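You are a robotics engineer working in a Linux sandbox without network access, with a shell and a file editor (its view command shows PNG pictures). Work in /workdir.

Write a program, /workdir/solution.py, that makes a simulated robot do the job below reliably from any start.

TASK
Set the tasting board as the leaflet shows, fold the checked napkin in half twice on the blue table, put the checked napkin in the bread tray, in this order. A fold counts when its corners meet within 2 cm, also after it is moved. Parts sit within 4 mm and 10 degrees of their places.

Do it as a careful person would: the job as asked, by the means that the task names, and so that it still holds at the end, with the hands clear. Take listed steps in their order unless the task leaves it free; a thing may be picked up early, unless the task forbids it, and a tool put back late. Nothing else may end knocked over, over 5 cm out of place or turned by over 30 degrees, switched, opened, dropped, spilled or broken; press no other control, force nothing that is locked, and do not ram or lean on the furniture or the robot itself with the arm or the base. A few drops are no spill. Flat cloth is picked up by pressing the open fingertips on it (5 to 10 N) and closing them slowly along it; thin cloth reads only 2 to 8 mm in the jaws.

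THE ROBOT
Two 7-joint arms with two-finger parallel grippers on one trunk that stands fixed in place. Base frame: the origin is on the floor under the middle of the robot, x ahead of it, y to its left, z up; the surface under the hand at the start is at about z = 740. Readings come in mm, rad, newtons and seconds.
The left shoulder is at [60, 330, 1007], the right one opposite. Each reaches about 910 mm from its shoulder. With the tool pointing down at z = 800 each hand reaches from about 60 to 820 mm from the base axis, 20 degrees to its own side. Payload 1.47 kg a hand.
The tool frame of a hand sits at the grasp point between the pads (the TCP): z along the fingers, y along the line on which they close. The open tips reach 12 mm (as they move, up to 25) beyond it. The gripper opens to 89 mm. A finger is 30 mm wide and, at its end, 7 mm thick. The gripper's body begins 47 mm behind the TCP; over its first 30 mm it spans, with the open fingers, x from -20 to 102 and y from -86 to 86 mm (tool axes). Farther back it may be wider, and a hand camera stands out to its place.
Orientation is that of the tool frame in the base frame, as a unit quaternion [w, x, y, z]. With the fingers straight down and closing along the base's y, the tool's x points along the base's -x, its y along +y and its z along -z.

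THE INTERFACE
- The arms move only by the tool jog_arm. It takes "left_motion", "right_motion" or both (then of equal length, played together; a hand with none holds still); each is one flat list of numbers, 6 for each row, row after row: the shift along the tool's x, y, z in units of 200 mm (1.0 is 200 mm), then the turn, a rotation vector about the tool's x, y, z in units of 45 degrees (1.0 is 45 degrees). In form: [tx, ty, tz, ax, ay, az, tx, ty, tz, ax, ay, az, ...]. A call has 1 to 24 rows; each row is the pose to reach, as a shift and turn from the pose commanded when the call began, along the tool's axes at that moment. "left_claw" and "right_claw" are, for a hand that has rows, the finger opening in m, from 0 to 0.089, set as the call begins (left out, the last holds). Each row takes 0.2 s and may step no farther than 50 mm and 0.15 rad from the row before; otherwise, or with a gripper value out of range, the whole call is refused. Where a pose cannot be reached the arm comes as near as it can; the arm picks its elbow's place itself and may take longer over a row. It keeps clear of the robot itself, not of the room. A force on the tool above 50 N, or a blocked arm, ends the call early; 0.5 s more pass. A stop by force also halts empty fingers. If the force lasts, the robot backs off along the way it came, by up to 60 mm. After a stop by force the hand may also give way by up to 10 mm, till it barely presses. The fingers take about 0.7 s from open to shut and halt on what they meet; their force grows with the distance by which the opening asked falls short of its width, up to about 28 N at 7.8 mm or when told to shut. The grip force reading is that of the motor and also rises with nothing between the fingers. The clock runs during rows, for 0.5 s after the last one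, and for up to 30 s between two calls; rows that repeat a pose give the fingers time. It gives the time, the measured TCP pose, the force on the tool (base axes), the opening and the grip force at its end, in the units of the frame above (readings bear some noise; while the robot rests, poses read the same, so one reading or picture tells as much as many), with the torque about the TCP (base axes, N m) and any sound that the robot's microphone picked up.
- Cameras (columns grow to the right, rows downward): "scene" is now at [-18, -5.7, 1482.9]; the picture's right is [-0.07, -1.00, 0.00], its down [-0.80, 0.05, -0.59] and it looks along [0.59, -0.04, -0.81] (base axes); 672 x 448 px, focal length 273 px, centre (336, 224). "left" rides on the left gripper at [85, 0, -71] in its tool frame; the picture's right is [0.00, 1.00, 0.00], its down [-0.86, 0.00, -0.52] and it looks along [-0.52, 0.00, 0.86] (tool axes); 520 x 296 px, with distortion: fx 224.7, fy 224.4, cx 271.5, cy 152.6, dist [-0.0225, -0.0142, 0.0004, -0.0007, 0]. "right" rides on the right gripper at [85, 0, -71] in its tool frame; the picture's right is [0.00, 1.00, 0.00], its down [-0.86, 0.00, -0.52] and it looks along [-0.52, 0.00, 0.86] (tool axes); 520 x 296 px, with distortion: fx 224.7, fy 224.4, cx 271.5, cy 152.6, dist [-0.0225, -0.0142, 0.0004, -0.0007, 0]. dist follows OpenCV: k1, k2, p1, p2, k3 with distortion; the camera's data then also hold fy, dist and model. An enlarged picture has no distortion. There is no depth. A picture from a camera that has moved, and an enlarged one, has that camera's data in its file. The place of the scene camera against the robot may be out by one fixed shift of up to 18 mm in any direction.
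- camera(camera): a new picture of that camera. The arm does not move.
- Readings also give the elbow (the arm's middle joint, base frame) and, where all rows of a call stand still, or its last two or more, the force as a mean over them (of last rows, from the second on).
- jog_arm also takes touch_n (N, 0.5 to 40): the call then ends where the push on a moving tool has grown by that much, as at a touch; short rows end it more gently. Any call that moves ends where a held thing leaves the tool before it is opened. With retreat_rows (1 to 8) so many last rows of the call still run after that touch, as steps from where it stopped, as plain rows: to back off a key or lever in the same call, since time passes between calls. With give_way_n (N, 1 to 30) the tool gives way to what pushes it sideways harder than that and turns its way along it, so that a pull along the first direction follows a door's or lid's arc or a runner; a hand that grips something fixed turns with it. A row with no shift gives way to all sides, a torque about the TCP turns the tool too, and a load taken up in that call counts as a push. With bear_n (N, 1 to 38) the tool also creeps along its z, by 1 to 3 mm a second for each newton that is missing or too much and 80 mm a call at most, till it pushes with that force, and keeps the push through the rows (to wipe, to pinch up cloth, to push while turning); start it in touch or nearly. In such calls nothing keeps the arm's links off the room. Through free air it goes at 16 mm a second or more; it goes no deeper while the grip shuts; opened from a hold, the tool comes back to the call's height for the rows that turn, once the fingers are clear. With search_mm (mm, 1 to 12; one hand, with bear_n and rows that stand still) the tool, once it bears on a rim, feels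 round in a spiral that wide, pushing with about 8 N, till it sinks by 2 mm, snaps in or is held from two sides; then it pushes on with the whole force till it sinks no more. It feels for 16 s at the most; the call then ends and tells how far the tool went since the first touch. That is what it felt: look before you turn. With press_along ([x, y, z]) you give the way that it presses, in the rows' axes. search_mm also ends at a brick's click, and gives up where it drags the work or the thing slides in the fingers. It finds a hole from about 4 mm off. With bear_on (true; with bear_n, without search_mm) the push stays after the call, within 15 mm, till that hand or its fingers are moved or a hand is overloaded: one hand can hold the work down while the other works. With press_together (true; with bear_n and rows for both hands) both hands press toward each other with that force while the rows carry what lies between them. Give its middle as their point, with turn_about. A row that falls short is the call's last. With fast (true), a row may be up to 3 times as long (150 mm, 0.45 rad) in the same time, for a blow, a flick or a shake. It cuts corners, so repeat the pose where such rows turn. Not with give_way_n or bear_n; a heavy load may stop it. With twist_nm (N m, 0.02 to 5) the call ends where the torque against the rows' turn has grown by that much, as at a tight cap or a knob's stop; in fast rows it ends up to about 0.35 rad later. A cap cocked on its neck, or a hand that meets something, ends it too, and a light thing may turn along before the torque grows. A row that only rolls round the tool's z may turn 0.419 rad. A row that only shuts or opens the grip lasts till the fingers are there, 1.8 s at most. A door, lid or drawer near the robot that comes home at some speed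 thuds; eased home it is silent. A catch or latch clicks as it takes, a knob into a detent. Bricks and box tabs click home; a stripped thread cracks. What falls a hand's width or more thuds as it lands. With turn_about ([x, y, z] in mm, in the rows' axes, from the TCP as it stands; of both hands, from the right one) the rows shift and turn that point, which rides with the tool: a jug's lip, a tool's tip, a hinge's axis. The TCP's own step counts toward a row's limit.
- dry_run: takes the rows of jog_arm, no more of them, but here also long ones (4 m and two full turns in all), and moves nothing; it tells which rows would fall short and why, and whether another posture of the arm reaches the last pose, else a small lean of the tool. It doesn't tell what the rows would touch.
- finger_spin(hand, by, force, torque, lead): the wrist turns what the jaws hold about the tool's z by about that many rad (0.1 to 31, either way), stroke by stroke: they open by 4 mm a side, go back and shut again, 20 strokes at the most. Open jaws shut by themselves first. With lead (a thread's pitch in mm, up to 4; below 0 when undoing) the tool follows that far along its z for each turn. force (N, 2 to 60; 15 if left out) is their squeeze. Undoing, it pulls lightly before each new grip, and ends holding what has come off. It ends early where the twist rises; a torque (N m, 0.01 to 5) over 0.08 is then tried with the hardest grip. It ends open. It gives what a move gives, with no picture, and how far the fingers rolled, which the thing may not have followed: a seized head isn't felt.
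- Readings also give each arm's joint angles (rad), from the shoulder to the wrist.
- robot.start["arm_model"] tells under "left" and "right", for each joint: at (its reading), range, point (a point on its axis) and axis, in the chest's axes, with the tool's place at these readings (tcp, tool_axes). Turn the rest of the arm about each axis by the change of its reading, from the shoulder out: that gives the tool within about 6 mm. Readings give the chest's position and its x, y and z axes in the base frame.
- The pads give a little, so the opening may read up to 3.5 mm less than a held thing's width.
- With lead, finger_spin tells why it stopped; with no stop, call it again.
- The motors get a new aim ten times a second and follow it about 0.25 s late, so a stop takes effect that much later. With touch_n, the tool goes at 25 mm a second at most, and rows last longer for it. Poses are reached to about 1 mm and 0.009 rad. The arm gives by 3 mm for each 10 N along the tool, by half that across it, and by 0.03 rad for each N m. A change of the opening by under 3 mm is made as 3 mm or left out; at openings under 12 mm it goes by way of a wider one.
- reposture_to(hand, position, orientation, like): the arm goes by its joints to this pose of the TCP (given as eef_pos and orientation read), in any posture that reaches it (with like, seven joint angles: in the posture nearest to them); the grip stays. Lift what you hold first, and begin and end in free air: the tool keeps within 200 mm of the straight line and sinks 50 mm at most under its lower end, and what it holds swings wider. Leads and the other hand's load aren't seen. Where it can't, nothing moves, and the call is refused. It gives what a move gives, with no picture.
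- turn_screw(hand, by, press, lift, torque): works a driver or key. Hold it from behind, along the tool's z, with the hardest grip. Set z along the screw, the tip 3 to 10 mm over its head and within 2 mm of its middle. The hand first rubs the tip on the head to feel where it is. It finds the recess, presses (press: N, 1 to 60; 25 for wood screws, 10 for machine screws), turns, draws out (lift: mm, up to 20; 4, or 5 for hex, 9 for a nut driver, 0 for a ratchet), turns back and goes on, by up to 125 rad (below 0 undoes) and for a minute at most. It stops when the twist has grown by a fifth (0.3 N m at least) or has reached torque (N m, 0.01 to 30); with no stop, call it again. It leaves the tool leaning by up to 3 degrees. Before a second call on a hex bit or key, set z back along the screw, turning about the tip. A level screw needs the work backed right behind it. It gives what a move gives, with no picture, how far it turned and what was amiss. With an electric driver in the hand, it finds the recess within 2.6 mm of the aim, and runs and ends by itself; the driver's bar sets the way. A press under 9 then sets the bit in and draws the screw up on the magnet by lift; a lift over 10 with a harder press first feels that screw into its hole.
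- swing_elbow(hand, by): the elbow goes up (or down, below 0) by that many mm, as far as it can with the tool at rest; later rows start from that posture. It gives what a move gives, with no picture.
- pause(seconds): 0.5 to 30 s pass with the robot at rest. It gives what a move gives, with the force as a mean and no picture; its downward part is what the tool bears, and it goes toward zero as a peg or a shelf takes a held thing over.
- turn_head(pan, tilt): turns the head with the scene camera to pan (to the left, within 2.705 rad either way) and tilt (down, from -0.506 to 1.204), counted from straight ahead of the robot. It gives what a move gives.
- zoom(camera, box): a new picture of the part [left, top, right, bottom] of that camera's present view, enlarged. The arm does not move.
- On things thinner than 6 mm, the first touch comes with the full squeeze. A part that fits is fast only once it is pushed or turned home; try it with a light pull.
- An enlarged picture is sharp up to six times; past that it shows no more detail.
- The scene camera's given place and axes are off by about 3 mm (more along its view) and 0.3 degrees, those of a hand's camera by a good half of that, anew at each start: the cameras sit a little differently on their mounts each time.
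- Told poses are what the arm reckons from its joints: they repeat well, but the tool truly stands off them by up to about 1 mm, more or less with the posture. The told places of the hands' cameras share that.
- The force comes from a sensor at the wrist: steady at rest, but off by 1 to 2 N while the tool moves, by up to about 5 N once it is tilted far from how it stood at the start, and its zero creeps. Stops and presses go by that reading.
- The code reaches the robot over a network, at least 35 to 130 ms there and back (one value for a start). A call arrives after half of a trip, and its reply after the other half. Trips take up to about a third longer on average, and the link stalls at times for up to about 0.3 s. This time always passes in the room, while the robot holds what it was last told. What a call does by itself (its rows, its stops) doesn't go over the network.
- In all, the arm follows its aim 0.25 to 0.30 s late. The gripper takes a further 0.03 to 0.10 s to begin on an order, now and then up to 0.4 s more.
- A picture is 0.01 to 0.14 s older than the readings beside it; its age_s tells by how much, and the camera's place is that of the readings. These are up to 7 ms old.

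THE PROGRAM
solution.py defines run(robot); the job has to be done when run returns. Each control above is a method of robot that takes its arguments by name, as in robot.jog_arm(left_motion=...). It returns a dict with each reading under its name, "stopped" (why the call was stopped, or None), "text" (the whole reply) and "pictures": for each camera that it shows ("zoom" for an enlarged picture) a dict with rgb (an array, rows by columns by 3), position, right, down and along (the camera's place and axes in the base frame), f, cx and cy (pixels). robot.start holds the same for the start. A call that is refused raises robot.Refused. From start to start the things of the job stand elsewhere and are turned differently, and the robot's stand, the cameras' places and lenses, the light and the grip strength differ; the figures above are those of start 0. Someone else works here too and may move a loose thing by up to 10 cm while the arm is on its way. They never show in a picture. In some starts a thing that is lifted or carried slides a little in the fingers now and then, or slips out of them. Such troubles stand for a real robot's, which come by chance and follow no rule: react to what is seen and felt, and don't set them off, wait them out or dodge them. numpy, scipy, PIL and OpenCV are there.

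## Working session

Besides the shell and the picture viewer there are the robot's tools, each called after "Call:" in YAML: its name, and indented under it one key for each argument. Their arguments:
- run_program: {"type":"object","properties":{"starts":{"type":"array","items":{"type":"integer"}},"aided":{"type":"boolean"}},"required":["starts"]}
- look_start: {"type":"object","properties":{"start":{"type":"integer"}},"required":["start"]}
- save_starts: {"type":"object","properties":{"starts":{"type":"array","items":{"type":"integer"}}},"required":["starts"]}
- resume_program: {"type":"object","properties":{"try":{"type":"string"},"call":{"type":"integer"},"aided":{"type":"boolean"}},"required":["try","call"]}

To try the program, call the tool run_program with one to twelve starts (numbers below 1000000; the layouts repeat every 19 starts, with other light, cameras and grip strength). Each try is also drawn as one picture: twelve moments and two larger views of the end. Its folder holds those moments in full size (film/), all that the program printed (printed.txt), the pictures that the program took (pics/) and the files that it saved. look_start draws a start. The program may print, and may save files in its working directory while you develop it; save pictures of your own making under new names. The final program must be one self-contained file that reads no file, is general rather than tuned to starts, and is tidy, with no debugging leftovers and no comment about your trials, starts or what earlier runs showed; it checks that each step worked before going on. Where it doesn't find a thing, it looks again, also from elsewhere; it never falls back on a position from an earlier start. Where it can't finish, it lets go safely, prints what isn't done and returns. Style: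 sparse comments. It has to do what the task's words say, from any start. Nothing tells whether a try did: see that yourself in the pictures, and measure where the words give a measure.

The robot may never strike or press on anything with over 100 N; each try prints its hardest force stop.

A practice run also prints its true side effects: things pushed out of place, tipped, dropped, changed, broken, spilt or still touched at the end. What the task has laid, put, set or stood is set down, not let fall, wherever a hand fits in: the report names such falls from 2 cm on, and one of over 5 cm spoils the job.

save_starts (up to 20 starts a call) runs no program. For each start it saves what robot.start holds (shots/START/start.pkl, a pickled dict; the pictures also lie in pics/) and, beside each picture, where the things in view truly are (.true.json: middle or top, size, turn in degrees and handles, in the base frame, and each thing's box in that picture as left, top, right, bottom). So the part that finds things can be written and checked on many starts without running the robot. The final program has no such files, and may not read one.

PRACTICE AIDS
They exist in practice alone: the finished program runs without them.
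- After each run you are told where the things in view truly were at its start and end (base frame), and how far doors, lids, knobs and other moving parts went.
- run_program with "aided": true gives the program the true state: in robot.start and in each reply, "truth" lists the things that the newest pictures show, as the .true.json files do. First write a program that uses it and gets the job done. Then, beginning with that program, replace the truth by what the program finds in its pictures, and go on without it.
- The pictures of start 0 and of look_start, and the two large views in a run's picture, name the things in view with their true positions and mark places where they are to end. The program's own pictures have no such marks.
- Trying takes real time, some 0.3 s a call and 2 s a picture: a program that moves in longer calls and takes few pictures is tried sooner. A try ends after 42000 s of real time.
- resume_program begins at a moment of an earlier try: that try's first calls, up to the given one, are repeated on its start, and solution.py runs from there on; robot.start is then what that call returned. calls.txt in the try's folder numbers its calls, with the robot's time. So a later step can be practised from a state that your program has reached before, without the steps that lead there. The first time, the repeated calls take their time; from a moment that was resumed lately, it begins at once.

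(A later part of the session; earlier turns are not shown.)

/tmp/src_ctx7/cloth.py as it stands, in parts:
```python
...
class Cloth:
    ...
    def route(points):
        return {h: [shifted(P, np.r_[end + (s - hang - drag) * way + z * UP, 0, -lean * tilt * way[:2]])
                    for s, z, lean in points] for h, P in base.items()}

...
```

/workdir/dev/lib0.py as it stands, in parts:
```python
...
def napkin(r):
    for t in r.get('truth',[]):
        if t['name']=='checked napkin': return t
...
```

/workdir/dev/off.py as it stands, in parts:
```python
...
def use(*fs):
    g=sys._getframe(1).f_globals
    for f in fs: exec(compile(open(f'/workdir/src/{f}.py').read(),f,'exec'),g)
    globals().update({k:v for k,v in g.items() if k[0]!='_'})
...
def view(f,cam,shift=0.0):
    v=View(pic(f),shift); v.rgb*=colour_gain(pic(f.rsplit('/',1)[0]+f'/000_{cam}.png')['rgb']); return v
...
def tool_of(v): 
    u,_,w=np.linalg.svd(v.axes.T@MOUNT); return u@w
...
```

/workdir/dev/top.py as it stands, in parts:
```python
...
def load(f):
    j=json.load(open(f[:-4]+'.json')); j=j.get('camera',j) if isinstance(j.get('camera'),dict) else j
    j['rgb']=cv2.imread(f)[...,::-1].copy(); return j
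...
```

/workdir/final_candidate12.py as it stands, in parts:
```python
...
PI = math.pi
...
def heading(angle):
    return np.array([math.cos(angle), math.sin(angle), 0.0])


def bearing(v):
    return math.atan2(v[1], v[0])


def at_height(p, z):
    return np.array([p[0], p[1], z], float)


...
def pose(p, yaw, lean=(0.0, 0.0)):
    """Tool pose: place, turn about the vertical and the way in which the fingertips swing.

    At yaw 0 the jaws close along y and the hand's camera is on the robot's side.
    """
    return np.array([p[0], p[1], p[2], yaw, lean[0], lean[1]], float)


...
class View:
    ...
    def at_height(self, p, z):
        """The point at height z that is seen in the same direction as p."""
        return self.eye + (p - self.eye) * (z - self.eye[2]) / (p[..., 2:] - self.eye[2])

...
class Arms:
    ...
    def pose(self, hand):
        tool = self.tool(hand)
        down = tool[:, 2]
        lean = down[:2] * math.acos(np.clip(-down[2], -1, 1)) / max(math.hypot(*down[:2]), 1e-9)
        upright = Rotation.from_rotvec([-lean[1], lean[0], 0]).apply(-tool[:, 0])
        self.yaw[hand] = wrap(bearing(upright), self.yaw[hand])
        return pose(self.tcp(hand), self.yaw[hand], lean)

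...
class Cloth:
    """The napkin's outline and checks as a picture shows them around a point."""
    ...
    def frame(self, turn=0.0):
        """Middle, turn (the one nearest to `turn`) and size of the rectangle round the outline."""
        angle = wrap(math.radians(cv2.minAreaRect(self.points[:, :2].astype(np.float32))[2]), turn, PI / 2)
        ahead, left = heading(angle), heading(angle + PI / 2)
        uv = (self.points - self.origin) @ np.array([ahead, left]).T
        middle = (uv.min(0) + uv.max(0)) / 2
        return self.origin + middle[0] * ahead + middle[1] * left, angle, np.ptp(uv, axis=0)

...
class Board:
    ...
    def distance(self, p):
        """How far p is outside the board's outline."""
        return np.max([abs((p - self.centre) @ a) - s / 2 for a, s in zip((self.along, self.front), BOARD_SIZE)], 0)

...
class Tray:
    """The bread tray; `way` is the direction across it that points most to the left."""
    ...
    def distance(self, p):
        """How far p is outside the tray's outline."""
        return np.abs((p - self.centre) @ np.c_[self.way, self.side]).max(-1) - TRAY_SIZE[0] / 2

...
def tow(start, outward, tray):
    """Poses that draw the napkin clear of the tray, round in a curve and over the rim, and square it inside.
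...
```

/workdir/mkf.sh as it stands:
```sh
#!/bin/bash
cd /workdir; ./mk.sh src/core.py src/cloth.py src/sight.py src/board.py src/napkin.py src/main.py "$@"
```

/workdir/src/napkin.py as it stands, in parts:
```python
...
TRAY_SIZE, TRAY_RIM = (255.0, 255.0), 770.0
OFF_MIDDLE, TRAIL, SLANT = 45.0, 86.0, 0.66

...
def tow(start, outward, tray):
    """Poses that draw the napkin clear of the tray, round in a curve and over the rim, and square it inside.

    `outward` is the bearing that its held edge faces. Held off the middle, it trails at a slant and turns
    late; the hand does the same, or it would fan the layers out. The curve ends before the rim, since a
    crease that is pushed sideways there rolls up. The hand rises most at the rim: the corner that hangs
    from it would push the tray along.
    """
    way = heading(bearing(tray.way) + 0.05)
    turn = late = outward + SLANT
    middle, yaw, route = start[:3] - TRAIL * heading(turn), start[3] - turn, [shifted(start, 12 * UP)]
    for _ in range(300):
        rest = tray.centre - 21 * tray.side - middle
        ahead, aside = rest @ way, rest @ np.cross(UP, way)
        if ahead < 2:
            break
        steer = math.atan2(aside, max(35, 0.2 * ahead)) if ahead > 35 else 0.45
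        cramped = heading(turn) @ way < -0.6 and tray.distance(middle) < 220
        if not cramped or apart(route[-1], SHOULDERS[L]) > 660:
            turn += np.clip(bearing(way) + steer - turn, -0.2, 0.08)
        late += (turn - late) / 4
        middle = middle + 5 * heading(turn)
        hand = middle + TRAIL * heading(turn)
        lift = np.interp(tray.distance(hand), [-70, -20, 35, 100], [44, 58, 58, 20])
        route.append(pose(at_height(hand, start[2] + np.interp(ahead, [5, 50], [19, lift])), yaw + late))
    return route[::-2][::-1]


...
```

```bash
cd /workdir && cat > /tmp/t8.py <<'E'
from off import *
use('core','cloth','sight','board','napkin')
from multiprocessing import Pool
import pickle
D={}
for r in (213,216,224,227):
    for n,v in eval(open(f'/tmp/r{r}.txt').read()).items(): D[f'{r}_start{n}']=v[4]
def one(run):
  try:
    d=f'/workdir/runs/{run}'
    S=sorted(glob.glob(d+'/pics/*scene.png')); v=view(S[-5],'scene'); t=Tray(v); w=bearing(t.way); o=[]
    v=view(sorted(glob.glob(d+'/pics/*left.png'))[-1],'left'); Rm=tool_of(v); tcp=v.eye-Rm@[85,0,-71]
    for f in (S[-4],S[-3],S[-1]):
        v=view(f,'scene'); c=Cloth(v,at_height(t.centre-150*t.way,749),300,2.0); o+=[math.degrees(c.frame(w-(0.9 if len(o)<2 else .3))[1]-w)]
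    C=np.array(D[run],float); a=w-PI-0.35; dd=(C[:3]-C[3])@np.c_[heading(a),heading(a-PI/2)]
    return dict(run=run,tcp=tcp,centre=t.centre,way=t.way,side=t.side,ang=o,acr=dd[:,1],spread=max(np.linalg.norm(p-q) for p in C for q in C))
  except Exception as e: print(run,e)
pickle.dump([r for r in Pool(4).map(one,list(D)) if r],open('/tmp/tows.pkl','wb'))
E
cat > /tmp/t9.py <<'E'
from off import *
use('core','cloth','sight','board','napkin')
import pickle
out=[]
for r in pickle.load(open('/tmp/tows.pkl','rb')):
    t=Tray.__new__(Tray); t.centre,t.way,t.side=r['centre'],r['way'],r['side']; a=math.radians(51)
    start=pose(at_height(r['tcp']+30*heading(a),765),a+1.5*PI); route=tow(start,a+PI,t)
    rim,over=(int(np.argmax([t.distance(P[:3])<d for P in route])) for d in (75,-15))
    f=lambda P:(round(math.degrees(P[3]-PI/2-bearing(t.way))),round((P[:3]-t.centre)@t.side))
    n=int(r['run'][-3:])
    out.append((r['ang'][1],f"{n} L{n%19:2d} model {f(route[rim])} {f(route[over])} seen {np.round(r['ang']).astype(int)} acr {r['acr'].round().astype(int)} = {r['spread']:.0f}"))
print('\n'.join(s for _,s in sorted(out)))
E
PYTHONPATH=dev:$PYTHONPATH python /tmp/t8.py; PYTHONPATH=dev:$PYTHONPATH python /tmp/t9.py
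```

```text
334 L11 model (-79, -45) (-52, -37) seen [-83 -66 -23] acr [10 21 15] = 26
296 L11 model (-82, -44) (-54, -39) seen [-81 -60 -16] acr [ 0  0 -1] = 18
331 L 8 model (-73, -45) (-48, -35) seen [-72 -59 -23] acr [1 0 0] = 16
289 L 4 model (-73, -45) (-47, -34) seen [-72 -58 -19] acr [-2  2  0] = 13
308 L 4 model (-65, -43) (-45, -33) seen [-71 -58 -22] acr [-1  4  3] = 14
312 L 8 model (-75, -45) (-51, -37) seen [-70 -57 -16] acr [1 6 1] = 14
319 L15 model (-76, -44) (-49, -35) seen [-68 -56 -20] acr [2 4 2] = 13
327 L 4 model (-67, -44) (-44, -32) seen [-72 -56 -20] acr [ 1  4 -1] = 15
302 L17 model (-80, -44) (-54, -39) seen [-73 -56 -16] acr [ 8 13 11] = 27
300 L15 model (-75, -45) (-49, -36) seen [-70 -56 -19] acr [-2  4  3] = 11
293 L 8 model (-71, -45) (-46, -33) seen [-63 -54 -16] acr [-1  4  2] = 14
315 L11 model (-82, -43) (-55, -40) seen [-57 -53  -8] acr [-5 -1 -5] = 17
323 L 0 model (-59, -42) (-41, -30) seen [-58 -53 -19] acr [-2  7  3] = 14
322 L18 model (-63, -43) (-44, -32) seen [-70 -53 -18] acr [-2  2  0] = 10
294 L 9 model (-51, -38) (-40, -30) seen [-49 -51 -20] acr [-3  3  2] = 14
291 L 6 model (-57, -41) (-42, -31) seen [-40 -50 -14] acr [-2  3  3] = 10
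303 L18 model (-75, -45) (-47, -34) seen [-68 -50 -16] acr [-1  4  2] = 10
290 L 5 model (154, 141) (154, 141) seen [-52 -49 -22] acr [1 2 1] = 12
310 L 6 model (-62, -43) (-42, -31) seen [-55 -49 -11] acr [ -3  -7 -10] = 17
309 L 5 model (-60, -42) (-43, -32) seen [-45 -47 -14] acr [-1  2  1] = 12
329 L 6 model (-51, -39) (-39, -29) seen [-47 -47 -17] acr [-1 -1 -4] = 13
332 L 9 model (-50, -38) (-39, -29) seen [-53 -47 -21] acr [-2  5  1] = 12
321 L17 model (-74, -45) (-47, -34) seen [-43 -47  -9] acr [-4 -3 -6] = 16
328 L 5 model (-52, -39) (-40, -30) seen [-46 -47 -18] acr [-2  7  3] = 15
313 L 9 model (-51, -38) (-39, -29) seen [-50 -46 -18] acr [0 1 0] = 13
297 L12 model (-30, -28) (-34, -25) seen [-25 -44 -23] acr [-3  1 -2] = 13
304 L 0 model (-61, -42) (-43, -32) seen [-50 -43 -18] acr [ 0 -1 -5] = 22
298 L13 model (-50, -38) (-39, -29) seen [-43 -43 -21] acr [-3  4  1] = 12
317 L13 model (-42, -35) (-37, -28) seen [-30 -41 -18] acr [ 0 -3 -5] = 13
287 L 2 model (167, 253) (167, 253) seen [-39 -41 -19] acr [-4  3  1] = 12
316 L12 model (-28, -28) (-33, -25) seen [-20 -40 -22] acr [-3  6  4] = 14
325 L 2 model (-36, -32) (-35, -26) seen [-31 -40 -17] acr [-4  3  2] = 12
324 L 1 model (-28, -27) (-33, -25) seen [-11 -38 -17] acr [-1  7  6] = 12
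320 L16 model (-35, -31) (-35, -26) seen [-29 -38 -18] acr [-2  1  0] = 13
299 L14 model (-30, -28) (-34, -26) seen [-30 -37 -16] acr [-1  2  1] = 15
318 L14 model (-34, -30) (-35, -26) seen [-30 -37 -16] acr [0 3 1] = 11
305 L 1 model (-27, -28) (-33, -25) seen [-14 -37 -19] acr [ 0 -3 -3] = 15
307 L 3 model (-43, -36) (-37, -28) seen [-28 -35 -21] acr [-2  4  2] = 12
301 L16 model (-38, -32) (-36, -27) seen [-26 -35 -12] acr [-3  4  0] = 13
292 L 7 model (-7, -19) (-26, -21) seen [ -8 -33 -23] acr [-4  2 -1] = 12
306 L 2 model (-46, -36) (-38, -28) seen [-32 -32  -7] acr [-7 -4 -4] = 20
311 L 7 model (-5, -19) (-27, -21) seen [-95 -31 -21] acr [-1 -1 -4] = 14
330 L 7 model (-7, -19) (-26, -21) seen [-91 -29 -19] acr [-2  2  0] = 14
295 L10 model (1, -18) (-24, -19) seen [-90 -27 -19] acr [-3  1  0] = 13
288 L 3 model (-40, -34) (-37, -27) seen [-18 -27 -17] acr [ 0 -2 -4] = 18
333 L10 model (1, -18) (-24, -19) seen [-85 -26 -19] acr [-3  6  1] = 9
314 L10 model (-1, -18) (-25, -20) seen [-75 -17 -11] acr [-2 -2 -5] = 20
```

```bash
cd /workdir && python - <<'E'
p='src/napkin.py'; s=open(p).read()
s=s.replace("45.0, 86.0, 0.66","45.0, 86.0, 0.64").replace("late += (turn - late) / 4","late += (max(turn, bearing(way) - 0.5) - late) / 4")
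open(p,'w').write(s)
E
PYTHONPATH=dev:$PYTHONPATH python /tmp/t9.py | head -5; ./mkf.sh && cp solution.py final_candidate13.py && rm -rf src_bak29 && cp -r src src_bak29 && awk 'length>120' solution.py | head; python -c "import ast;ast.parse(open('solution.py').read())"
```

```text
334 L11 model (-62, -45) (-50, -37) seen [-83 -66 -23] acr [10 21 15] = 26
296 L11 model (-62, -45) (-52, -38) seen [-81 -60 -16] acr [ 0  0 -1] = 18
331 L 8 model (-62, -44) (-47, -34) seen [-72 -59 -23] acr [1 0 0] = 16
289 L 4 model (-62, -45) (-47, -35) seen [-72 -58 -19] acr [-2  2  0] = 13
308 L 4 model (-61, -43) (-43, -32) seen [-71 -58 -22] acr [-1  4  3] = 14
```

Call:
run_program:
  starts: [350,353,357,359,364,365,372,378,391,397,410,416]

```text
start 350: the program ran to its end; ended at 599 s after 431 calls; force stops 0; side effects: none; picture: runs/228_start350/film.png
truly, at the start (base frame, mm): beer tasting board middle [628.0, -309.0, 751.0], turned -86.0 degrees; tasting glass middle [380.0, -339.0, 784.0], turned -169.0 degrees; wheat beer card middle [320.0, -358.0, 770.0], turned -90.0 degrees; tasting glass middle [457.0, -457.0, 784.0], turned -77.0 degrees; pale beer card middle [320.0, -226.0, 770.0], turned -90.0 degrees; tasting glass middle [507.0, -342.0, 784.0], turned -175.0 degrees; amber beer card middle [320.0, -424.0, 770.0], turned -90.0 degrees; tasting glass middle [262.0, -256.0, 784.0], turned 85.0 degrees; hoppy beer card middle [320.0, -292.0, 770.0], turned -90.0 degrees; checked napkin middle [497.0, 40.0, 740.0], its own corners [[319.0, 234.0, 741.0], [306.0, -128.0, 741.0], [666.0, -148.0, 741.0], [679.0, 215.0, 741.0]], 100% lying open; blue table top [595.0, 20.0, 740.0], turned -90.0 degrees; bread tray top [574.0, 402.0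, 745.0], turned -87.0 degrees; leaflet middle [809.0, -275.0, 873.0], turned -91.0 degrees
truly, at the end (base frame, mm): beer tasting board middle [628.0, -309.0, 751.0], turned -86.0 degrees; tasting glass middle [641.0, -271.0, 793.0], turned -169.0 degrees; wheat beer card middle [578.0, -204.0, 774.0], turned -86.0 degrees; tasting glass middle [652.0, -414.0, 793.0], turned -77.0 degrees; pale beer card middle [583.0, -276.0, 774.0], turned -86.0 degrees; tasting glass middle [647.0, -343.0, 793.0], turned -174.0 degrees; amber beer card middle [589.0, -347.0, 774.0], turned -86.0 degrees; tasting glass middle [635.0, -200.0, 793.0], turned 35.0 degrees; hoppy beer card middle [594.0, -419.0, 774.0], turned -86.0 degrees; checked napkin middle [569.0, 412.0, 748.0], its own corners [[634.0, 302.0, 747.0], [627.0, 305.0, 748.0], [631.0, 313.0, 756.0], [636.0, 311.0, 746.0]], 27% lying open; blue table top [595.0, 20.0, 740.0], turned -90.0 degrees; bread tray top [574.0, 402.0, 745.0], turned -87.0 degrees; domed lid middle [480.0, 885.0, 748.0], turned -90.0 degrees; bread tray middle [574.0, 402.0, 755.0], turned -87.0 degrees
an arm was stopped: stopped in row 3 (right hand): the held thing left the tool; the commanded pose is now the measured one; trying again

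start 353: the program ran to its end; ended at 538 s after 388 calls; force stops 0; side effects: none; picture: runs/228_start353/film.png
truly, at the start (base frame, mm): beer tasting board middle [638.0, -420.0, 751.0], turned -88.0 degrees; tasting glass middle [423.0, -342.0, 784.0], turned 39.0 degrees; wheat beer card middle [320.0, -458.0, 770.0], turned -90.0 degrees; tasting glass middle [270.0, -293.0, 784.0], turned 65.0 degrees; pale beer card middle [320.0, -326.0, 770.0], turned -90.0 degrees; tasting glass middle [250.0, -419.0, 784.0], turned -108.0 degrees; amber beer card middle [320.0, -524.0, 770.0], turned -90.0 degrees; tasting glass middle [407.0, -505.0, 784.0], turned 98.0 degrees; hoppy beer card middle [320.0, -392.0, 770.0], turned -90.0 degrees; checked napkin middle [496.0, -57.0, 740.0], its own corners [[314.0, 133.0, 741.0], [309.0, -230.0, 741.0], [669.0, -241.0, 741.0], [673.0, 122.0, 741.0]], 100% lying open; blue table top [595.0, -80.0, 740.0], turned -90.0 degrees; bread tray top [525.0, 330.0, 745.0], turned -78.0 degrees
truly, at the end (base frame, mm): beer tasting board middle [638.0, -420.0, 751.0], turned -88.0 degrees; tasting glass middle [650.0, -312.0, 793.0], turned 39.0 degrees; wheat beer card middle [591.0, -313.0, 774.0], turned -88.0 degrees; tasting glass middle [652.0, -383.0, 793.0], turned 25.0 degrees; pale beer card middle [594.0, -385.0, 774.0], turned -88.0 degrees; tasting glass middle [655.0, -454.0, 793.0], turned -108.0 degrees; amber beer card middle [597.0, -457.0, 774.0], turned -88.0 degrees; tasting glass middle [658.0, -527.0, 793.0], turned 98.0 degrees; hoppy beer card middle [600.0, -529.0, 774.0], turned -88.0 degrees; checked napkin middle [518.0, 338.0, 748.0], its own corners [[603.0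, 241.0, 747.0], [586.0, 242.0, 748.0], [591.0, 245.0, 755.0], [605.0, 248.0, 746.0]], 27% lying open; blue table top [595.0, -80.0, 740.0], turned -90.0 degrees; bread tray top [525.0, 330.0, 745.0], turned -78.0 degrees; domed lid middle [480.0, 785.0, 748.0], turned -90.0 degrees; domed lid middle [570.0, 785.0, 748.0], turned -90.0 degrees; bread tray middle [525.0, 330.0, 755.0], turned -78.0 degrees

start 357: the program ran to its end; ended at 552 s after 394 calls; force stops 0; side effects: none; picture: runs/228_start357/film.png
truly, at the start (base frame, mm): beer tasting board middle [661.0, -245.0, 751.0], turned -96.0 degrees; tasting glass middle [476.0, -230.0, 784.0], turned 130.0 degrees; wheat beer card middle [370.0, -308.0, 770.0], turned -90.0 degrees; tasting glass middle [460.0, -464.0, 784.0], turned -94.0 degrees; pale beer card middle [370.0, -175.0, 770.0], turned -90.0 degrees; tasting glass middle [503.0, -381.0, 784.0], turned -138.0 degrees; amber beer card middle [370.0, -374.0, 770.0], turned -90.0 degrees; tasting glass middle [366.0, -462.0, 784.0], turned 103.0 degrees; hoppy beer card middle [370.0, -242.0, 770.0], turned -90.0 degrees; checked napkin middle [537.0, 73.0, 741.0], its own corners [[364.0, 270.0, 741.0], [344.0, -92.0, 741.0], [698.0, -112.0, 770.0], [723.0, 243.0, 741.0]], 100% lying open; blue table top [645.0, 70.0, 740.0], turned -90.0 degrees; bread tray top [574.0, 426.0, 745.0], turned -84.0 degrees
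truly, at the end (base frame, mm): beer tasting board middle [661.0, -245.0, 751.0], turned -96.0 degrees; tasting glass middle [674.0, -282.0, 793.0], turned 130.0 degrees; wheat beer card middle [629.0, -133.0, 774.0], turned -96.0 degrees; tasting glass middle [681.0, -210.0, 793.0], turned -94.0 degrees; pale beer card middle [623.0, -204.0, 774.0], turned -96.0 degrees; tasting glass middle [667.0, -353.0, 793.0], turned -138.0 degrees; amber beer card middle [615.0, -276.0, 774.0], turned -96.0 degrees; tasting glass middle [688.0, -138.0, 793.0], turned 100.0 degrees; hoppy beer card middle [608.0, -348.0, 774.0], turned -96.0 degrees; checked napkin middle [569.0, 435.0, 749.0], its own corners [[642.0, 330.0, 747.0], [640.0, 340.0, 748.0], [641.0, 340.0, 754.0], [644.0, 341.0, 746.0]], 26% lying open; blue table top [645.0, 70.0, 740.0], turned -90.0 degrees; bread tray top [574.0, 426.0, 745.0], turned -84.0 degrees; bread tray middle [574.0, 426.0, 755.0], turned -84.0 degrees

start 359: the program ran to its end; ended at 785 s after 534 calls; force stops 0; side effects: none; picture: runs/228_start359/film.png
truly, at the start (base frame, mm): beer tasting board middle [696.0, -337.0, 751.0], turned 71.0 degrees; tasting glass middle [493.0, -179.0, 784.0], turned -18.0 degrees; wheat beer card middle [420.0, -358.0, 770.0], turned -90.0 degrees; tasting glass middle [534.0, -323.0, 784.0], turned -154.0 degrees; pale beer card middle [420.0, -225.0, 770.0], turned -90.0 degrees; tasting glass middle [474.0, -523.0, 784.0], turned 129.0 degrees; amber beer card middle [420.0, -424.0, 770.0], turned -90.0 degrees; tasting glass middle [352.0, -210.0, 784.0], turned -144.0 degrees; hoppy beer card middle [420.0, -292.0, 770.0], turned -90.0 degrees;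 checked napkin middle [563.0, 62.0, 740.0], its own corners [[379.0, 250.0, 741.0], [378.0, -112.0, 741.0], [738.0, -120.0, 741.0], [739.0, 243.0, 741.0]], 100% lying open; blue table top [695.0, 20.0, 740.0], turned -90.0 degrees; bread tray top [591.0, 406.0, 745.0], turned -87.0 degrees
truly, at the end (base frame, mm): beer tasting board middle [697.0, -337.0, 751.0], turned 71.0 degrees; tasting glass middle [717.0, -230.0, 793.0], turned -19.0 degrees; wheat beer card middle [700.0, -453.0, 774.0], turned 71.0 degrees; tasting glass middle [669.0, -366.0, 793.0], turned -154.0 degrees; pale beer card middle [724.0, -385.0, 774.0], turned 71.0 degrees; tasting glass middle [645.0, -432.0, 793.0], turned 130.0 degrees; amber beer card middle [748.0, -317.0, 774.0], turned 71.0 degrees; tasting glass middle [694.0, -298.0, 793.0], turned -144.0 degrees; hoppy beer card middle [770.0, -248.0, 774.0], turned 71.0 degrees; checked napkin middle [593.0, 421.0, 750.0], its own corners [[666.0, 324.0, 747.0], [669.0, 322.0, 748.0], [671.0, 324.0, 753.0], [670.0, 336.0, 746.0]], 26% lying open; blue table top [695.0, 20.0, 740.0], turned -90.0 degrees; bread tray top [591.0, 406.0, 745.0], turned -87.0 degrees; bread tray middle [591.0, 406.0, 755.0], turned -87.0 degrees
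the card is not beside its slot; trying again

start 364: the program ran to its end; ended at 649 s after 464 calls; force stops 0; side effects: none; picture: runs/228_start364/film.png
truly, at the start (base frame, mm): beer tasting board middle [560.0, -363.0, 751.0], turned 84.0 degrees; tasting glass middle [421.0, -231.0, 784.0], turned -117.0 degrees; wheat beer card middle [320.0, -408.0, 770.0], turned -90.0 degrees; tasting glass middle [411.0, -433.0, 784.0], turned 49.0 degrees; pale beer card middle [320.0, -276.0, 770.0], turned -90.0 degrees; tasting glass middle [495.0, -581.0, 784.0], turned -148.0 degrees; amber beer card middle [320.0, -474.0, 770.0], turned -90.0 degrees; tasting glass middle [243.0, -188.0, 784.0], turned 128.0 degrees; hoppy beer card middle [320.0, -342.0, 770.0], turned -90.0 degrees; checked napkin middle [515.0, -3.0, 740.0], its own corners [[330.0, 184.0, 741.0], [331.0, -179.0, 741.0], [691.0, -184.0, 741.0], [690.0, 179.0, 741.0]], 100% lying open; blue table top [595.0, -30.0, 740.0], turned -90.0 degrees; bread tray top [434.0, 385.0, 745.0], turned -77.0 degrees
truly, at the end (base frame, mm): beer tasting board middle [560.0, -362.0, 751.0], turned 84.0 degrees; tasting glass middle [555.0, -253.0, 793.0], turned -117.0 degrees; wheat beer card middle [591.0, -474.0, 774.0], turned 84.0 degrees; tasting glass middle [539.0, -396.0, 793.0], turned 49.0 degrees; pale beer card middle [595.0, -402.0, 774.0], turned 84.0 degrees; tasting glass middle [532.0, -467.0, 793.0], turned -148.0 degrees; amber beer card middle [606.0, -330.0, 774.0], turned -96.0 degrees; tasting glass middle [547.0, -324.0, 793.0], turned 128.0 degrees; hoppy beer card middle [613.0, -258.0, 774.0], turned 84.0 degrees; checked napkin middle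 [427.0, 390.0, 748.0], its own corners [[504.0, 289.0, 747.0], [497.0, 291.0, 748.0], [504.0, 300.0, 755.0], [503.0, 298.0, 746.0]], 27% lying open; blue table top [595.0, -30.0, 740.0], turned -90.0 degrees; bread tray top [434.0, 385.0, 745.0], turned -77.0 degrees; bread tray middle [434.0, 385.0, 755.0], turned -77.0 degrees; domed lid middle [480.0, 835.0, 748.0], turned -90.0 degrees; domed lid middle [570.0, 835.0, 748.0], turned -90.0 degrees
an arm was stopped: stopped in row 10 (right hand): the held thing left the tool; the commanded pose is now the measured one; trying again

start 365: the program ran to its end; ended at 506 s after 381 calls; force stops 0; side effects: none; picture: runs/228_start365/film.png
truly, at the start (base frame, mm): beer tasting board middle [598.0, -326.0, 751.0], turned -107.0 degrees; tasting glass middle [364.0, -201.0, 784.0], turned -99.0 degrees; wheat beer card middle [320.0, -358.0, 770.0], turned -90.0 degrees; tasting glass middle [454.0, -188.0, 784.0], turned -111.0 degrees; pale beer card middle [320.0, -226.0, 770.0], turned -90.0 degrees; tasting glass middle [405.0, -361.0, 784.0], turned 149.0 degrees; amber beer card middle [320.0, -424.0, 770.0], turned -90.0 degrees; tasting glass middle [523.0, -531.0, 784.0], turned 93.0 degrees; hoppy beer card middle [320.0, -292.0, 770.0], turned -90.0 degrees; checked napkin middle [475.0, 45.0, 740.0], its own corners [[291.0, 234.0, 741.0], [289.0, -129.0, 741.0], [650.0, -138.0, 741.0], [651.0, 226.0, 741.0]], 100% lying open; blue table top [595.0, 20.0, 740.0], turned -90.0 degrees; bread tray top [501.0, 437.0, 745.0], turned -75.0 degrees; leaflet middle [839.0, -323.0, 873.0], turned -91.0 degrees
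truly, at the end (base frame, mm): beer tasting board middle [598.0, -326.0, 751.0], turned -107.0 degrees; tasting glass middle [625.0, -295.0, 793.0], turned -69.0 degrees; wheat beer card middle [589.0, -210.0, 774.0], turned -107.0 degrees; tasting glass middle [646.0, -226.0, 793.0], turned -110.0 degrees; pale beer card middle [569.0, -278.0, 774.0], turned -107.0 degrees; tasting glass middle [603.0, -365.0, 793.0], turned 149.0 degrees; amber beer card middle [548.0, -348.0, 774.0], turned -107.0 degrees; tasting glass middle [583.0, -433.0, 793.0], turned 93.0 degrees; hoppy beer card middle [527.0, -416.0, 774.0], turned -107.0 degrees; checked napkin middle [494.0, 444.0, 748.0], its own corners [[575.0, 346.0, 747.0], [570.0, 348.0, 748.0], [575.0, 357.0, 756.0], [575.0, 355.0, 746.0]], 27% lying open; blue table top [595.0, 20.0, 740.0], turned -90.0 degrees; bread tray top [501.0, 437.0, 745.0], turned -75.0 degrees; bread tray middle [501.0, 437.0, 755.0], turned -75.0 degrees; domed lid middle [480.0, 885.0, 748.0], turned -90.0 degrees

start 372: the program ran to its end; ended at 638 s after 462 calls; force stops 0; side effects: none; picture: runs/228_start372/film.png
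truly, at the start (base frame, mm): beer tasting board middle [638.0, -420.0, 751.0], turned -88.0 degrees; tasting glass middle [423.0, -341.0, 784.0], turned 39.0 degrees; wheat beer card middle [320.0, -458.0, 770.0], turned -90.0 degrees; tasting glass middle [270.0, -293.0, 784.0], turned 65.0 degrees; pale beer card middle [320.0, -326.0, 770.0], turned -90.0 degrees; tasting glass middle [250.0, -419.0, 784.0], turned -108.0 degrees; amber beer card middle [320.0, -524.0, 770.0], turned -90.0 degrees; tasting glass middle [407.0, -505.0, 784.0], turned 98.0 degrees; hoppy beer card middle [320.0, -392.0, 770.0], turned -90.0 degrees; checked napkin middle [496.0, -57.0, 740.0], its own corners [[314.0, 133.0, 741.0], [309.0, -230.0, 741.0], [669.0, -241.0, 741.0], [673.0, 123.0, 741.0]], 100% lying open; blue table top [595.0, -80.0, 740.0], turned -90.0 degrees; bread tray top [525.0, 330.0, 745.0], turned -78.0 degrees; leaflet middle [833.0, -358.0, 873.0], turned -91.0 degrees
truly, at the end (base frame, mm): beer tasting board middle [638.0, -420.0, 751.0], turned -88.0 degrees; tasting glass middle [652.0, -310.0, 793.0], turned 40.0 degrees; wheat beer card middle [592.0, -313.0, 774.0], turned -88.0 degrees; tasting glass middle [654.0, -382.0, 793.0], turned 25.0 degrees; pale beer card middle [595.0, -385.0, 774.0], turned -88.0 degrees; tasting glass middle [657.0, -454.0, 793.0], turned -105.0 degrees; amber beer card middle [598.0, -457.0, 774.0], turned -88.0 degrees; tasting glass middle [659.0, -526.0, 793.0], turned 97.0 degrees; hoppy beer card middle [601.0, -529.0, 774.0], turned -88.0 degrees; checked napkin middle [514.0, 338.0, 748.0], its own corners [[584.0, 232.0, 747.0], [582.0, 236.0, 748.0], [583.0, 242.0, 754.0], [586.0, 243.0, 746.0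]], 26% lying open; blue table top [595.0, -80.0, 740.0], turned -90.0 degrees; bread tray top [525.0, 330.0, 745.0], turned -78.0 degrees; domed lid middle [480.0, 785.0, 748.0], turned -90.0 degrees; strawberry tiramisu cup middle [480.0, 875.0, 770.0], turned -50.0 degrees; domed lid middle [570.0, 785.0, 748.0], turned -90.0 degrees; bread tray middle [525.0, 330.0, 755.0], turned -78.0 degrees
an arm was stopped: stopped in row 5 (right hand): the held thing left the tool; the commanded pose is now the measured one; trying again

start 378: the program ran to its end; ended at 628 s after 434 calls; force stops 0; side effects: none; picture: runs/228_start378/film.png
truly, at the start (base frame, mm): beer tasting board middle [696.0, -337.0, 751.0], turned 71.0 degrees; tasting glass middle [493.0, -179.0, 784.0], turned -18.0 degrees; wheat beer card middle [420.0, -358.0, 770.0], turned -90.0 degrees; tasting glass middle [534.0, -323.0, 784.0], turned -154.0 degrees; pale beer card middle [420.0, -225.0, 770.0], turned -90.0 degrees; tasting glass middle [474.0, -523.0, 784.0], turned 129.0 degrees; amber beer card middle [420.0, -424.0, 770.0], turned -90.0 degrees; tasting glass middle [352.0, -210.0, 784.0], turned -144.0 degrees; hoppy beer card middle [420.0, -292.0, 770.0], turned -90.0 degrees; checked napkin middle [563.0, 62.0, 740.0], its own corners [[379.0, 250.0, 741.0], [378.0, -112.0, 741.0], [738.0, -120.0, 741.0], [739.0, 243.0, 741.0]], 100% lying open; blue table top [695.0, 20.0, 740.0], turned -90.0 degrees; bread tray top [591.0, 406.0, 745.0], turned -87.0 degrees
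truly, at the end (base frame, mm): beer tasting board middle [696.0, -337.0, 751.0], turned 70.0 degrees; tasting glass middle [716.0, -229.0, 793.0], turned -19.0 degrees; wheat beer card middle [700.0, -452.0, 774.0], turned 70.0 degrees; tasting glass middle [669.0, -365.0, 793.0], turned -153.0 degrees; pale beer card middle [724.0, -384.0, 774.0], turned 70.0 degrees; tasting glass middle [645.0, -432.0, 793.0], turned 129.0 degrees; amber beer card middle [748.0, -317.0, 774.0], turned 70.0 degrees; tasting glass middle [693.0, -297.0, 793.0], turned -144.0 degrees; hoppy beer card middle [771.0, -249.0, 774.0], turned 70.0 degrees; checked napkin middle [584.0, 410.0, 748.0], its own corners [[643.0, 297.0, 747.0], [637.0, 301.0, 748.0], [643.0, 307.0, 752.0], [645.0, 305.0, 746.0]], 26% lying open; blue table top [695.0, 20.0, 740.0], turned -90.0 degrees; bread tray top [591.0, 406.0, 745.0], turned -87.0 degrees; bread tray middle [591.0, 406.0, 755.0], turned -87.0 degrees

start 391: the program ran to its end; ended at 540 s after 397 calls; force stops 0; side effects: none; picture: runs/228_start391/film.png
truly, at the start (base frame, mm): beer tasting board middle [638.0, -420.0, 751.0], turned -88.0 degrees; tasting glass middle [423.0, -342.0, 784.0], turned 39.0 degrees; wheat beer card middle [320.0, -458.0, 770.0], turned -90.0 degrees; tasting glass middle [270.0, -293.0, 784.0], turned 65.0 degrees; pale beer card middle [320.0, -326.0, 770.0], turned -90.0 degrees; tasting glass middle [250.0, -419.0, 784.0], turned -108.0 degrees; amber beer card middle [320.0, -524.0, 770.0], turned -90.0 degrees; tasting glass middle [407.0, -505.0, 784.0], turned 98.0 degrees; hoppy beer card middle [320.0, -392.0, 770.0], turned -90.0 degrees; checked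 napkin middle [496.0, -57.0, 740.0], its own corners [[314.0, 133.0, 741.0], [309.0, -230.0, 741.0], [669.0, -241.0, 741.0], [673.0, 122.0, 741.0]], 100% lying open; blue table top [595.0, -80.0, 740.0], turned -90.0 degrees; bread tray top [525.0, 330.0, 745.0], turned -78.0 degrees
truly, at the end (base frame, mm): beer tasting board middle [638.0, -420.0, 751.0], turned -88.0 degrees; tasting glass middle [651.0, -311.0, 793.0], turned 40.0 degrees; wheat beer card middle [592.0, -314.0, 774.0], turned -88.0 degrees; tasting glass middle [654.0, -382.0, 793.0], turned 25.0 degrees; pale beer card middle [595.0, -385.0, 774.0], turned -88.0 degrees; tasting glass middle [657.0, -455.0, 793.0], turned -105.0 degrees; amber beer card middle [598.0, -458.0, 774.0], turned -88.0 degrees; tasting glass middle [658.0, -527.0, 793.0], turned 98.0 degrees; hoppy beer card middle [600.0, -530.0, 774.0], turned -88.0 degrees; checked napkin middle [525.0, 340.0, 751.0], its own corners [[606.0, 254.0, 747.0], [609.0, 249.0, 748.0], [609.0, 249.0, 754.0], [608.0, 255.0, 746.0]], 25% lying open; blue table top [595.0, -80.0, 740.0], turned -90.0 degrees; bread tray top [525.0, 330.0, 745.0], turned -78.0 degrees; domed lid middle [480.0, 785.0, 748.0], turned -90.0 degrees; domed lid middle [570.0, 785.0, 748.0], turned -90.0 degrees; bread tray middle [525.0, 330.0, 755.0], turned -78.0 degrees

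start 397: the program ran to its end; ended at 750 s after 493 calls; force stops 0; side effects: none; picture: runs/228_start397/film.png
truly, at the start (base frame, mm): beer tasting board middle [696.0, -337.0, 751.0], turned 71.0 degrees; tasting glass middle [493.0, -179.0, 784.0], turned -18.0 degrees; wheat beer card middle [420.0, -358.0, 770.0], turned -90.0 degrees; tasting glass middle [534.0, -323.0, 784.0], turned -154.0 degrees; pale beer card middle [420.0, -225.0, 770.0], turned -90.0 degrees; tasting glass middle [474.0, -523.0, 784.0], turned 129.0 degrees; amber beer card middle [420.0, -424.0, 770.0], turned -90.0 degrees; tasting glass middle [352.0, -210.0, 784.0], turned -144.0 degrees; hoppy beer card middle [420.0, -292.0, 770.0], turned -90.0 degrees; checked napkin middle [563.0, 62.0, 740.0], its own corners [[379.0, 250.0, 741.0], [378.0, -112.0, 741.0], [738.0, -120.0, 741.0], [739.0, 243.0, 741.0]], 100% lying open; blue table top [695.0, 20.0, 740.0], turned -90.0 degrees; bread tray top [591.0, 406.0, 745.0], turned -87.0 degrees
truly, at the end (base frame, mm): beer tasting board middle [696.0, -337.0, 751.0], turned 70.0 degrees; tasting glass middle [718.0, -229.0, 793.0], turned -19.0 degrees; wheat beer card middle [700.0, -453.0, 774.0], turned 70.0 degrees; tasting glass middle [670.0, -365.0, 793.0], turned -153.0 degrees; pale beer card middle [724.0, -384.0, 774.0], turned 70.0 degrees; tasting glass middle [645.0, -433.0, 793.0], turned 129.0 degrees; amber beer card middle [748.0, -317.0, 774.0], turned 70.0 degrees; tasting glass middle [693.0, -297.0, 793.0], turned -144.0 degrees; hoppy beer card middle [770.0, -249.0, 774.0], turned 70.0 degrees; checked napkin middle [595.0, 414.0, 748.0], its own corners [[666.0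, 310.0, 747.0], [659.0, 312.0, 748.0], [664.0, 319.0, 755.0], [666.0, 316.0, 746.0]], 26% lying open; blue table top [695.0, 20.0, 740.0], turned -90.0 degrees; bread tray top [591.0, 406.0, 745.0], turned -87.0 degrees; bread tray middle [591.0, 406.0, 755.0], turned -87.0 degrees
an arm was stopped: stopped in row 15 (right hand): the held thing left the tool; the commanded pose is now the measured one; trying again

start 410: the program ran to its end; ended at 526 s after 389 calls; force stops 0; side effects: none; picture: runs/228_start410/film.png
truly, at the start (base frame, mm): beer tasting board middle [638.0, -420.0, 751.0], turned -88.0 degrees; tasting glass middle [423.0, -342.0, 784.0], turned 39.0 degrees; wheat beer card middle [320.0, -458.0, 770.0], turned -90.0 degrees; tasting glass middle [270.0, -293.0, 784.0], turned 65.0 degrees; pale beer card middle [320.0, -326.0, 770.0], turned -90.0 degrees; tasting glass middle [250.0, -419.0, 784.0], turned -108.0 degrees; amber beer card middle [320.0, -524.0, 770.0], turned -90.0 degrees; tasting glass middle [407.0, -505.0, 784.0], turned 98.0 degrees; hoppy beer card middle [320.0, -392.0, 770.0], turned -90.0 degrees; checked napkin middle [496.0, -57.0, 740.0], its own corners [[314.0, 133.0, 741.0], [309.0, -230.0, 741.0], [669.0, -241.0, 741.0], [673.0, 122.0, 741.0]], 100% lying open; blue table top [595.0, -80.0, 740.0], turned -90.0 degrees; bread tray top [525.0, 330.0, 745.0], turned -78.0 degrees
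truly, at the end (base frame, mm): beer tasting board middle [639.0, -420.0, 751.0], turned -88.0 degrees; tasting glass middle [651.0, -310.0, 793.0], turned 40.0 degrees; wheat beer card middle [593.0, -314.0, 774.0], turned -88.0 degrees; tasting glass middle [655.0, -382.0, 793.0], turned 25.0 degrees; pale beer card middle [595.0, -384.0, 774.0], turned -88.0 degrees; tasting glass middle [658.0, -454.0, 793.0], turned -108.0 degrees; amber beer card middle [598.0, -457.0, 774.0], turned -88.0 degrees; tasting glass middle [660.0, -527.0, 793.0], turned 98.0 degrees; hoppy beer card middle [601.0, -529.0, 774.0], turned -88.0 degrees; checked napkin middle [528.0, 339.0, 748.0], its own corners [[609.0, 245.0, 747.0], [607.0, 243.0, 748.0], [608.0, 249.0, 755.0], [611.0, 254.0, 746.0]], 26% lying open; blue table top [595.0, -80.0, 740.0], turned -90.0 degrees; bread tray top [525.0, 330.0, 745.0], turned -78.0 degrees; domed lid middle [480.0, 785.0, 748.0], turned -90.0 degrees; domed lid middle [570.0, 785.0, 748.0], turned -90.0 degrees; bread tray middle [525.0, 330.0, 755.0], turned -78.0 degrees

start 416: the program ran to its end; ended at 575 s after 402 calls; force stops 0; side effects: none; picture: runs/228_start416/film.png
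truly, at the start (base frame, mm): beer tasting board middle [696.0, -337.0, 751.0], turned 71.0 degrees; tasting glass middle [493.0, -179.0, 784.0], turned -18.0 degrees; wheat beer card middle [420.0, -358.0, 770.0], turned -90.0 degrees; tasting glass middle [534.0, -323.0, 784.0], turned -154.0 degrees; pale beer card middle [420.0, -225.0, 770.0], turned -90.0 degrees; tasting glass middle [474.0, -523.0, 784.0], turned 129.0 degrees; amber beer card middle [420.0, -424.0, 770.0], turned -90.0 degrees; tasting glass middle [352.0, -210.0, 784.0], turned -144.0 degrees; hoppy beer card middle [420.0, -292.0, 770.0], turned -90.0 degrees; checked napkin middle [563.0, 62.0, 740.0], its own corners [[379.0, 250.0, 741.0], [378.0, -112.0, 741.0], [738.0, -120.0, 741.0], [739.0, 243.0, 741.0]], 100% lying open; blue table top [695.0, 20.0, 740.0], turned -90.0 degrees; bread tray top [591.0, 406.0, 745.0], turned -87.0 degrees; bread tray middle [591.0, 406.0, 755.0], turned -87.0 degrees
truly, at the end (base frame, mm): beer tasting board middle [696.0, -337.0, 751.0], turned 71.0 degrees; tasting glass middle [716.0, -228.0, 793.0], turned -19.0 degrees; wheat beer card middle [700.0, -453.0, 774.0], turned 71.0 degrees; tasting glass middle [669.0, -365.0, 793.0], turned -154.0 degrees; pale beer card middle [724.0, -384.0, 774.0], turned 71.0 degrees; tasting glass middle [645.0, -433.0, 793.0], turned 129.0 degrees; amber beer card middle [747.0, -317.0, 774.0], turned 71.0 degrees; tasting glass middle [693.0, -297.0, 793.0], turned -145.0 degrees; hoppy beer card middle [771.0, -249.0, 774.0], turned 71.0 degrees; checked napkin middle [584.0, 414.0, 748.0], its own corners [[659.0, 310.0, 747.0], [651.0, 311.0, 748.0], [652.0, 319.0, 754.0], [661.0, 320.0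, 746.0]], 26% lying open; blue table top [695.0, 20.0, 740.0], turned -90.0 degrees; bread tray top [591.0, 406.0, 745.0], turned -87.0 degrees; bread tray middle [591.0, 406.0, 755.0], turned -87.0 degrees
```

```bash
cd /workdir && cmp solution.py final_candidate13.py && echo same && wc solution.py && head -c 1500 /tmp/r227.txt && sed -n 1,60p dev/score.py
```

```text
same
 1777 11463 86537 solution.py
{323:((652,-415),-76,[(642,-305),(659,-376),(693,-516),(676,-445)],[(586,-320),(603,-390),(620,-460),(636,-529)],[[644,248,747],[637,253,749],[645,259,755],[647,257,746]]),
324:((581,-243),-89,[(597,-206),(594,-133),(598,-277),(601,-351)],[(537,-136),(538,-207),(540,-280),(542,-351)],[[490,364,747],[482,367,748],[486,374,752],[492,373,746]]),
325:((658,-468),-83,[(661,-358),(669,-431),(678,-502),(686,-573)],[(603,-365),(612,-436),(620,-509),(629,-580)],[[652,188,747],[648,194,748],[650,194,757],[652,193,746]]),
327:((598,-326),-107,[(625,-295),(646,-226),(604,-366),(584,-432)],[(590,-210),(569,-278),(548,-347),(527,-417)],[[571,346,747],[568,351,750],[574,357,756],[573,357,746]]),
328:((687,-381),-92,[(705,-346),(700,-488),(707,-273),(703,-417)],[(648,-272),(646,-343),(644,-416),(642,-488)],[[633,226,747],[624,228,748],[634,237,755],[636,234,746]]),
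329:((534,-565),-7,[(572,-553),(644,-564),(430,-534),(502,-543)],[(422,-593),(494,-602),(566,-609),(637,-620)],[[566,255,748],[567,258,748],[570,261,751],[568,268,746]]),
330:((686,-249),-87,[(696,-140),(700,-211),(708,-356),(705,-284)],[(638,-143),(642,-215),(646,-287),(650,-359)],[[517,333,747],[516,338,748],[522,344,754],[520,341,746]]),
331:((628,-309),-86,[(642,-271),(653,-414),(647,-342),(637,-198)],[(578,-204),(584,-276),(589,-348),(595,-419)],[[625,291,747],[628,297,748],[630,304,754],[629,301,746]]),
332:((586,-340),85,[(580,-231),(572,-304),(566,-374),(560,-445)],[(618,-450),(624,-380),(630,-307),(637,-236)],[[535,345,74import numpy as np,sys
def spread(C): C=np.array(C,float); return round(max(np.linalg.norm(p-q) for p in C for q in C),1)
def board(b,a,G,K):
    a=np.radians(a); al=np.array([np.cos(a),np.sin(a)]); fr=np.array([al[1],-al[0]]); U=(-108,-36,36,108)
    W=[np.array(b)+u*al-16*fr for u in U]; S=[np.array(b)+u*al+40*fr for u in U]
    return [round(min(np.linalg.norm(w-g) for g in G),1) for w in W],[round(np.linalg.norm(s-k),1) for s,k in zip(S,K)]
for n,(b,a,G,K,C) in eval(open(sys.argv[1]).read()).items():
    g,k=board(b,a,G,K); print(n,'napkin',spread(C),'glass',max(g),'card',max(k))
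```

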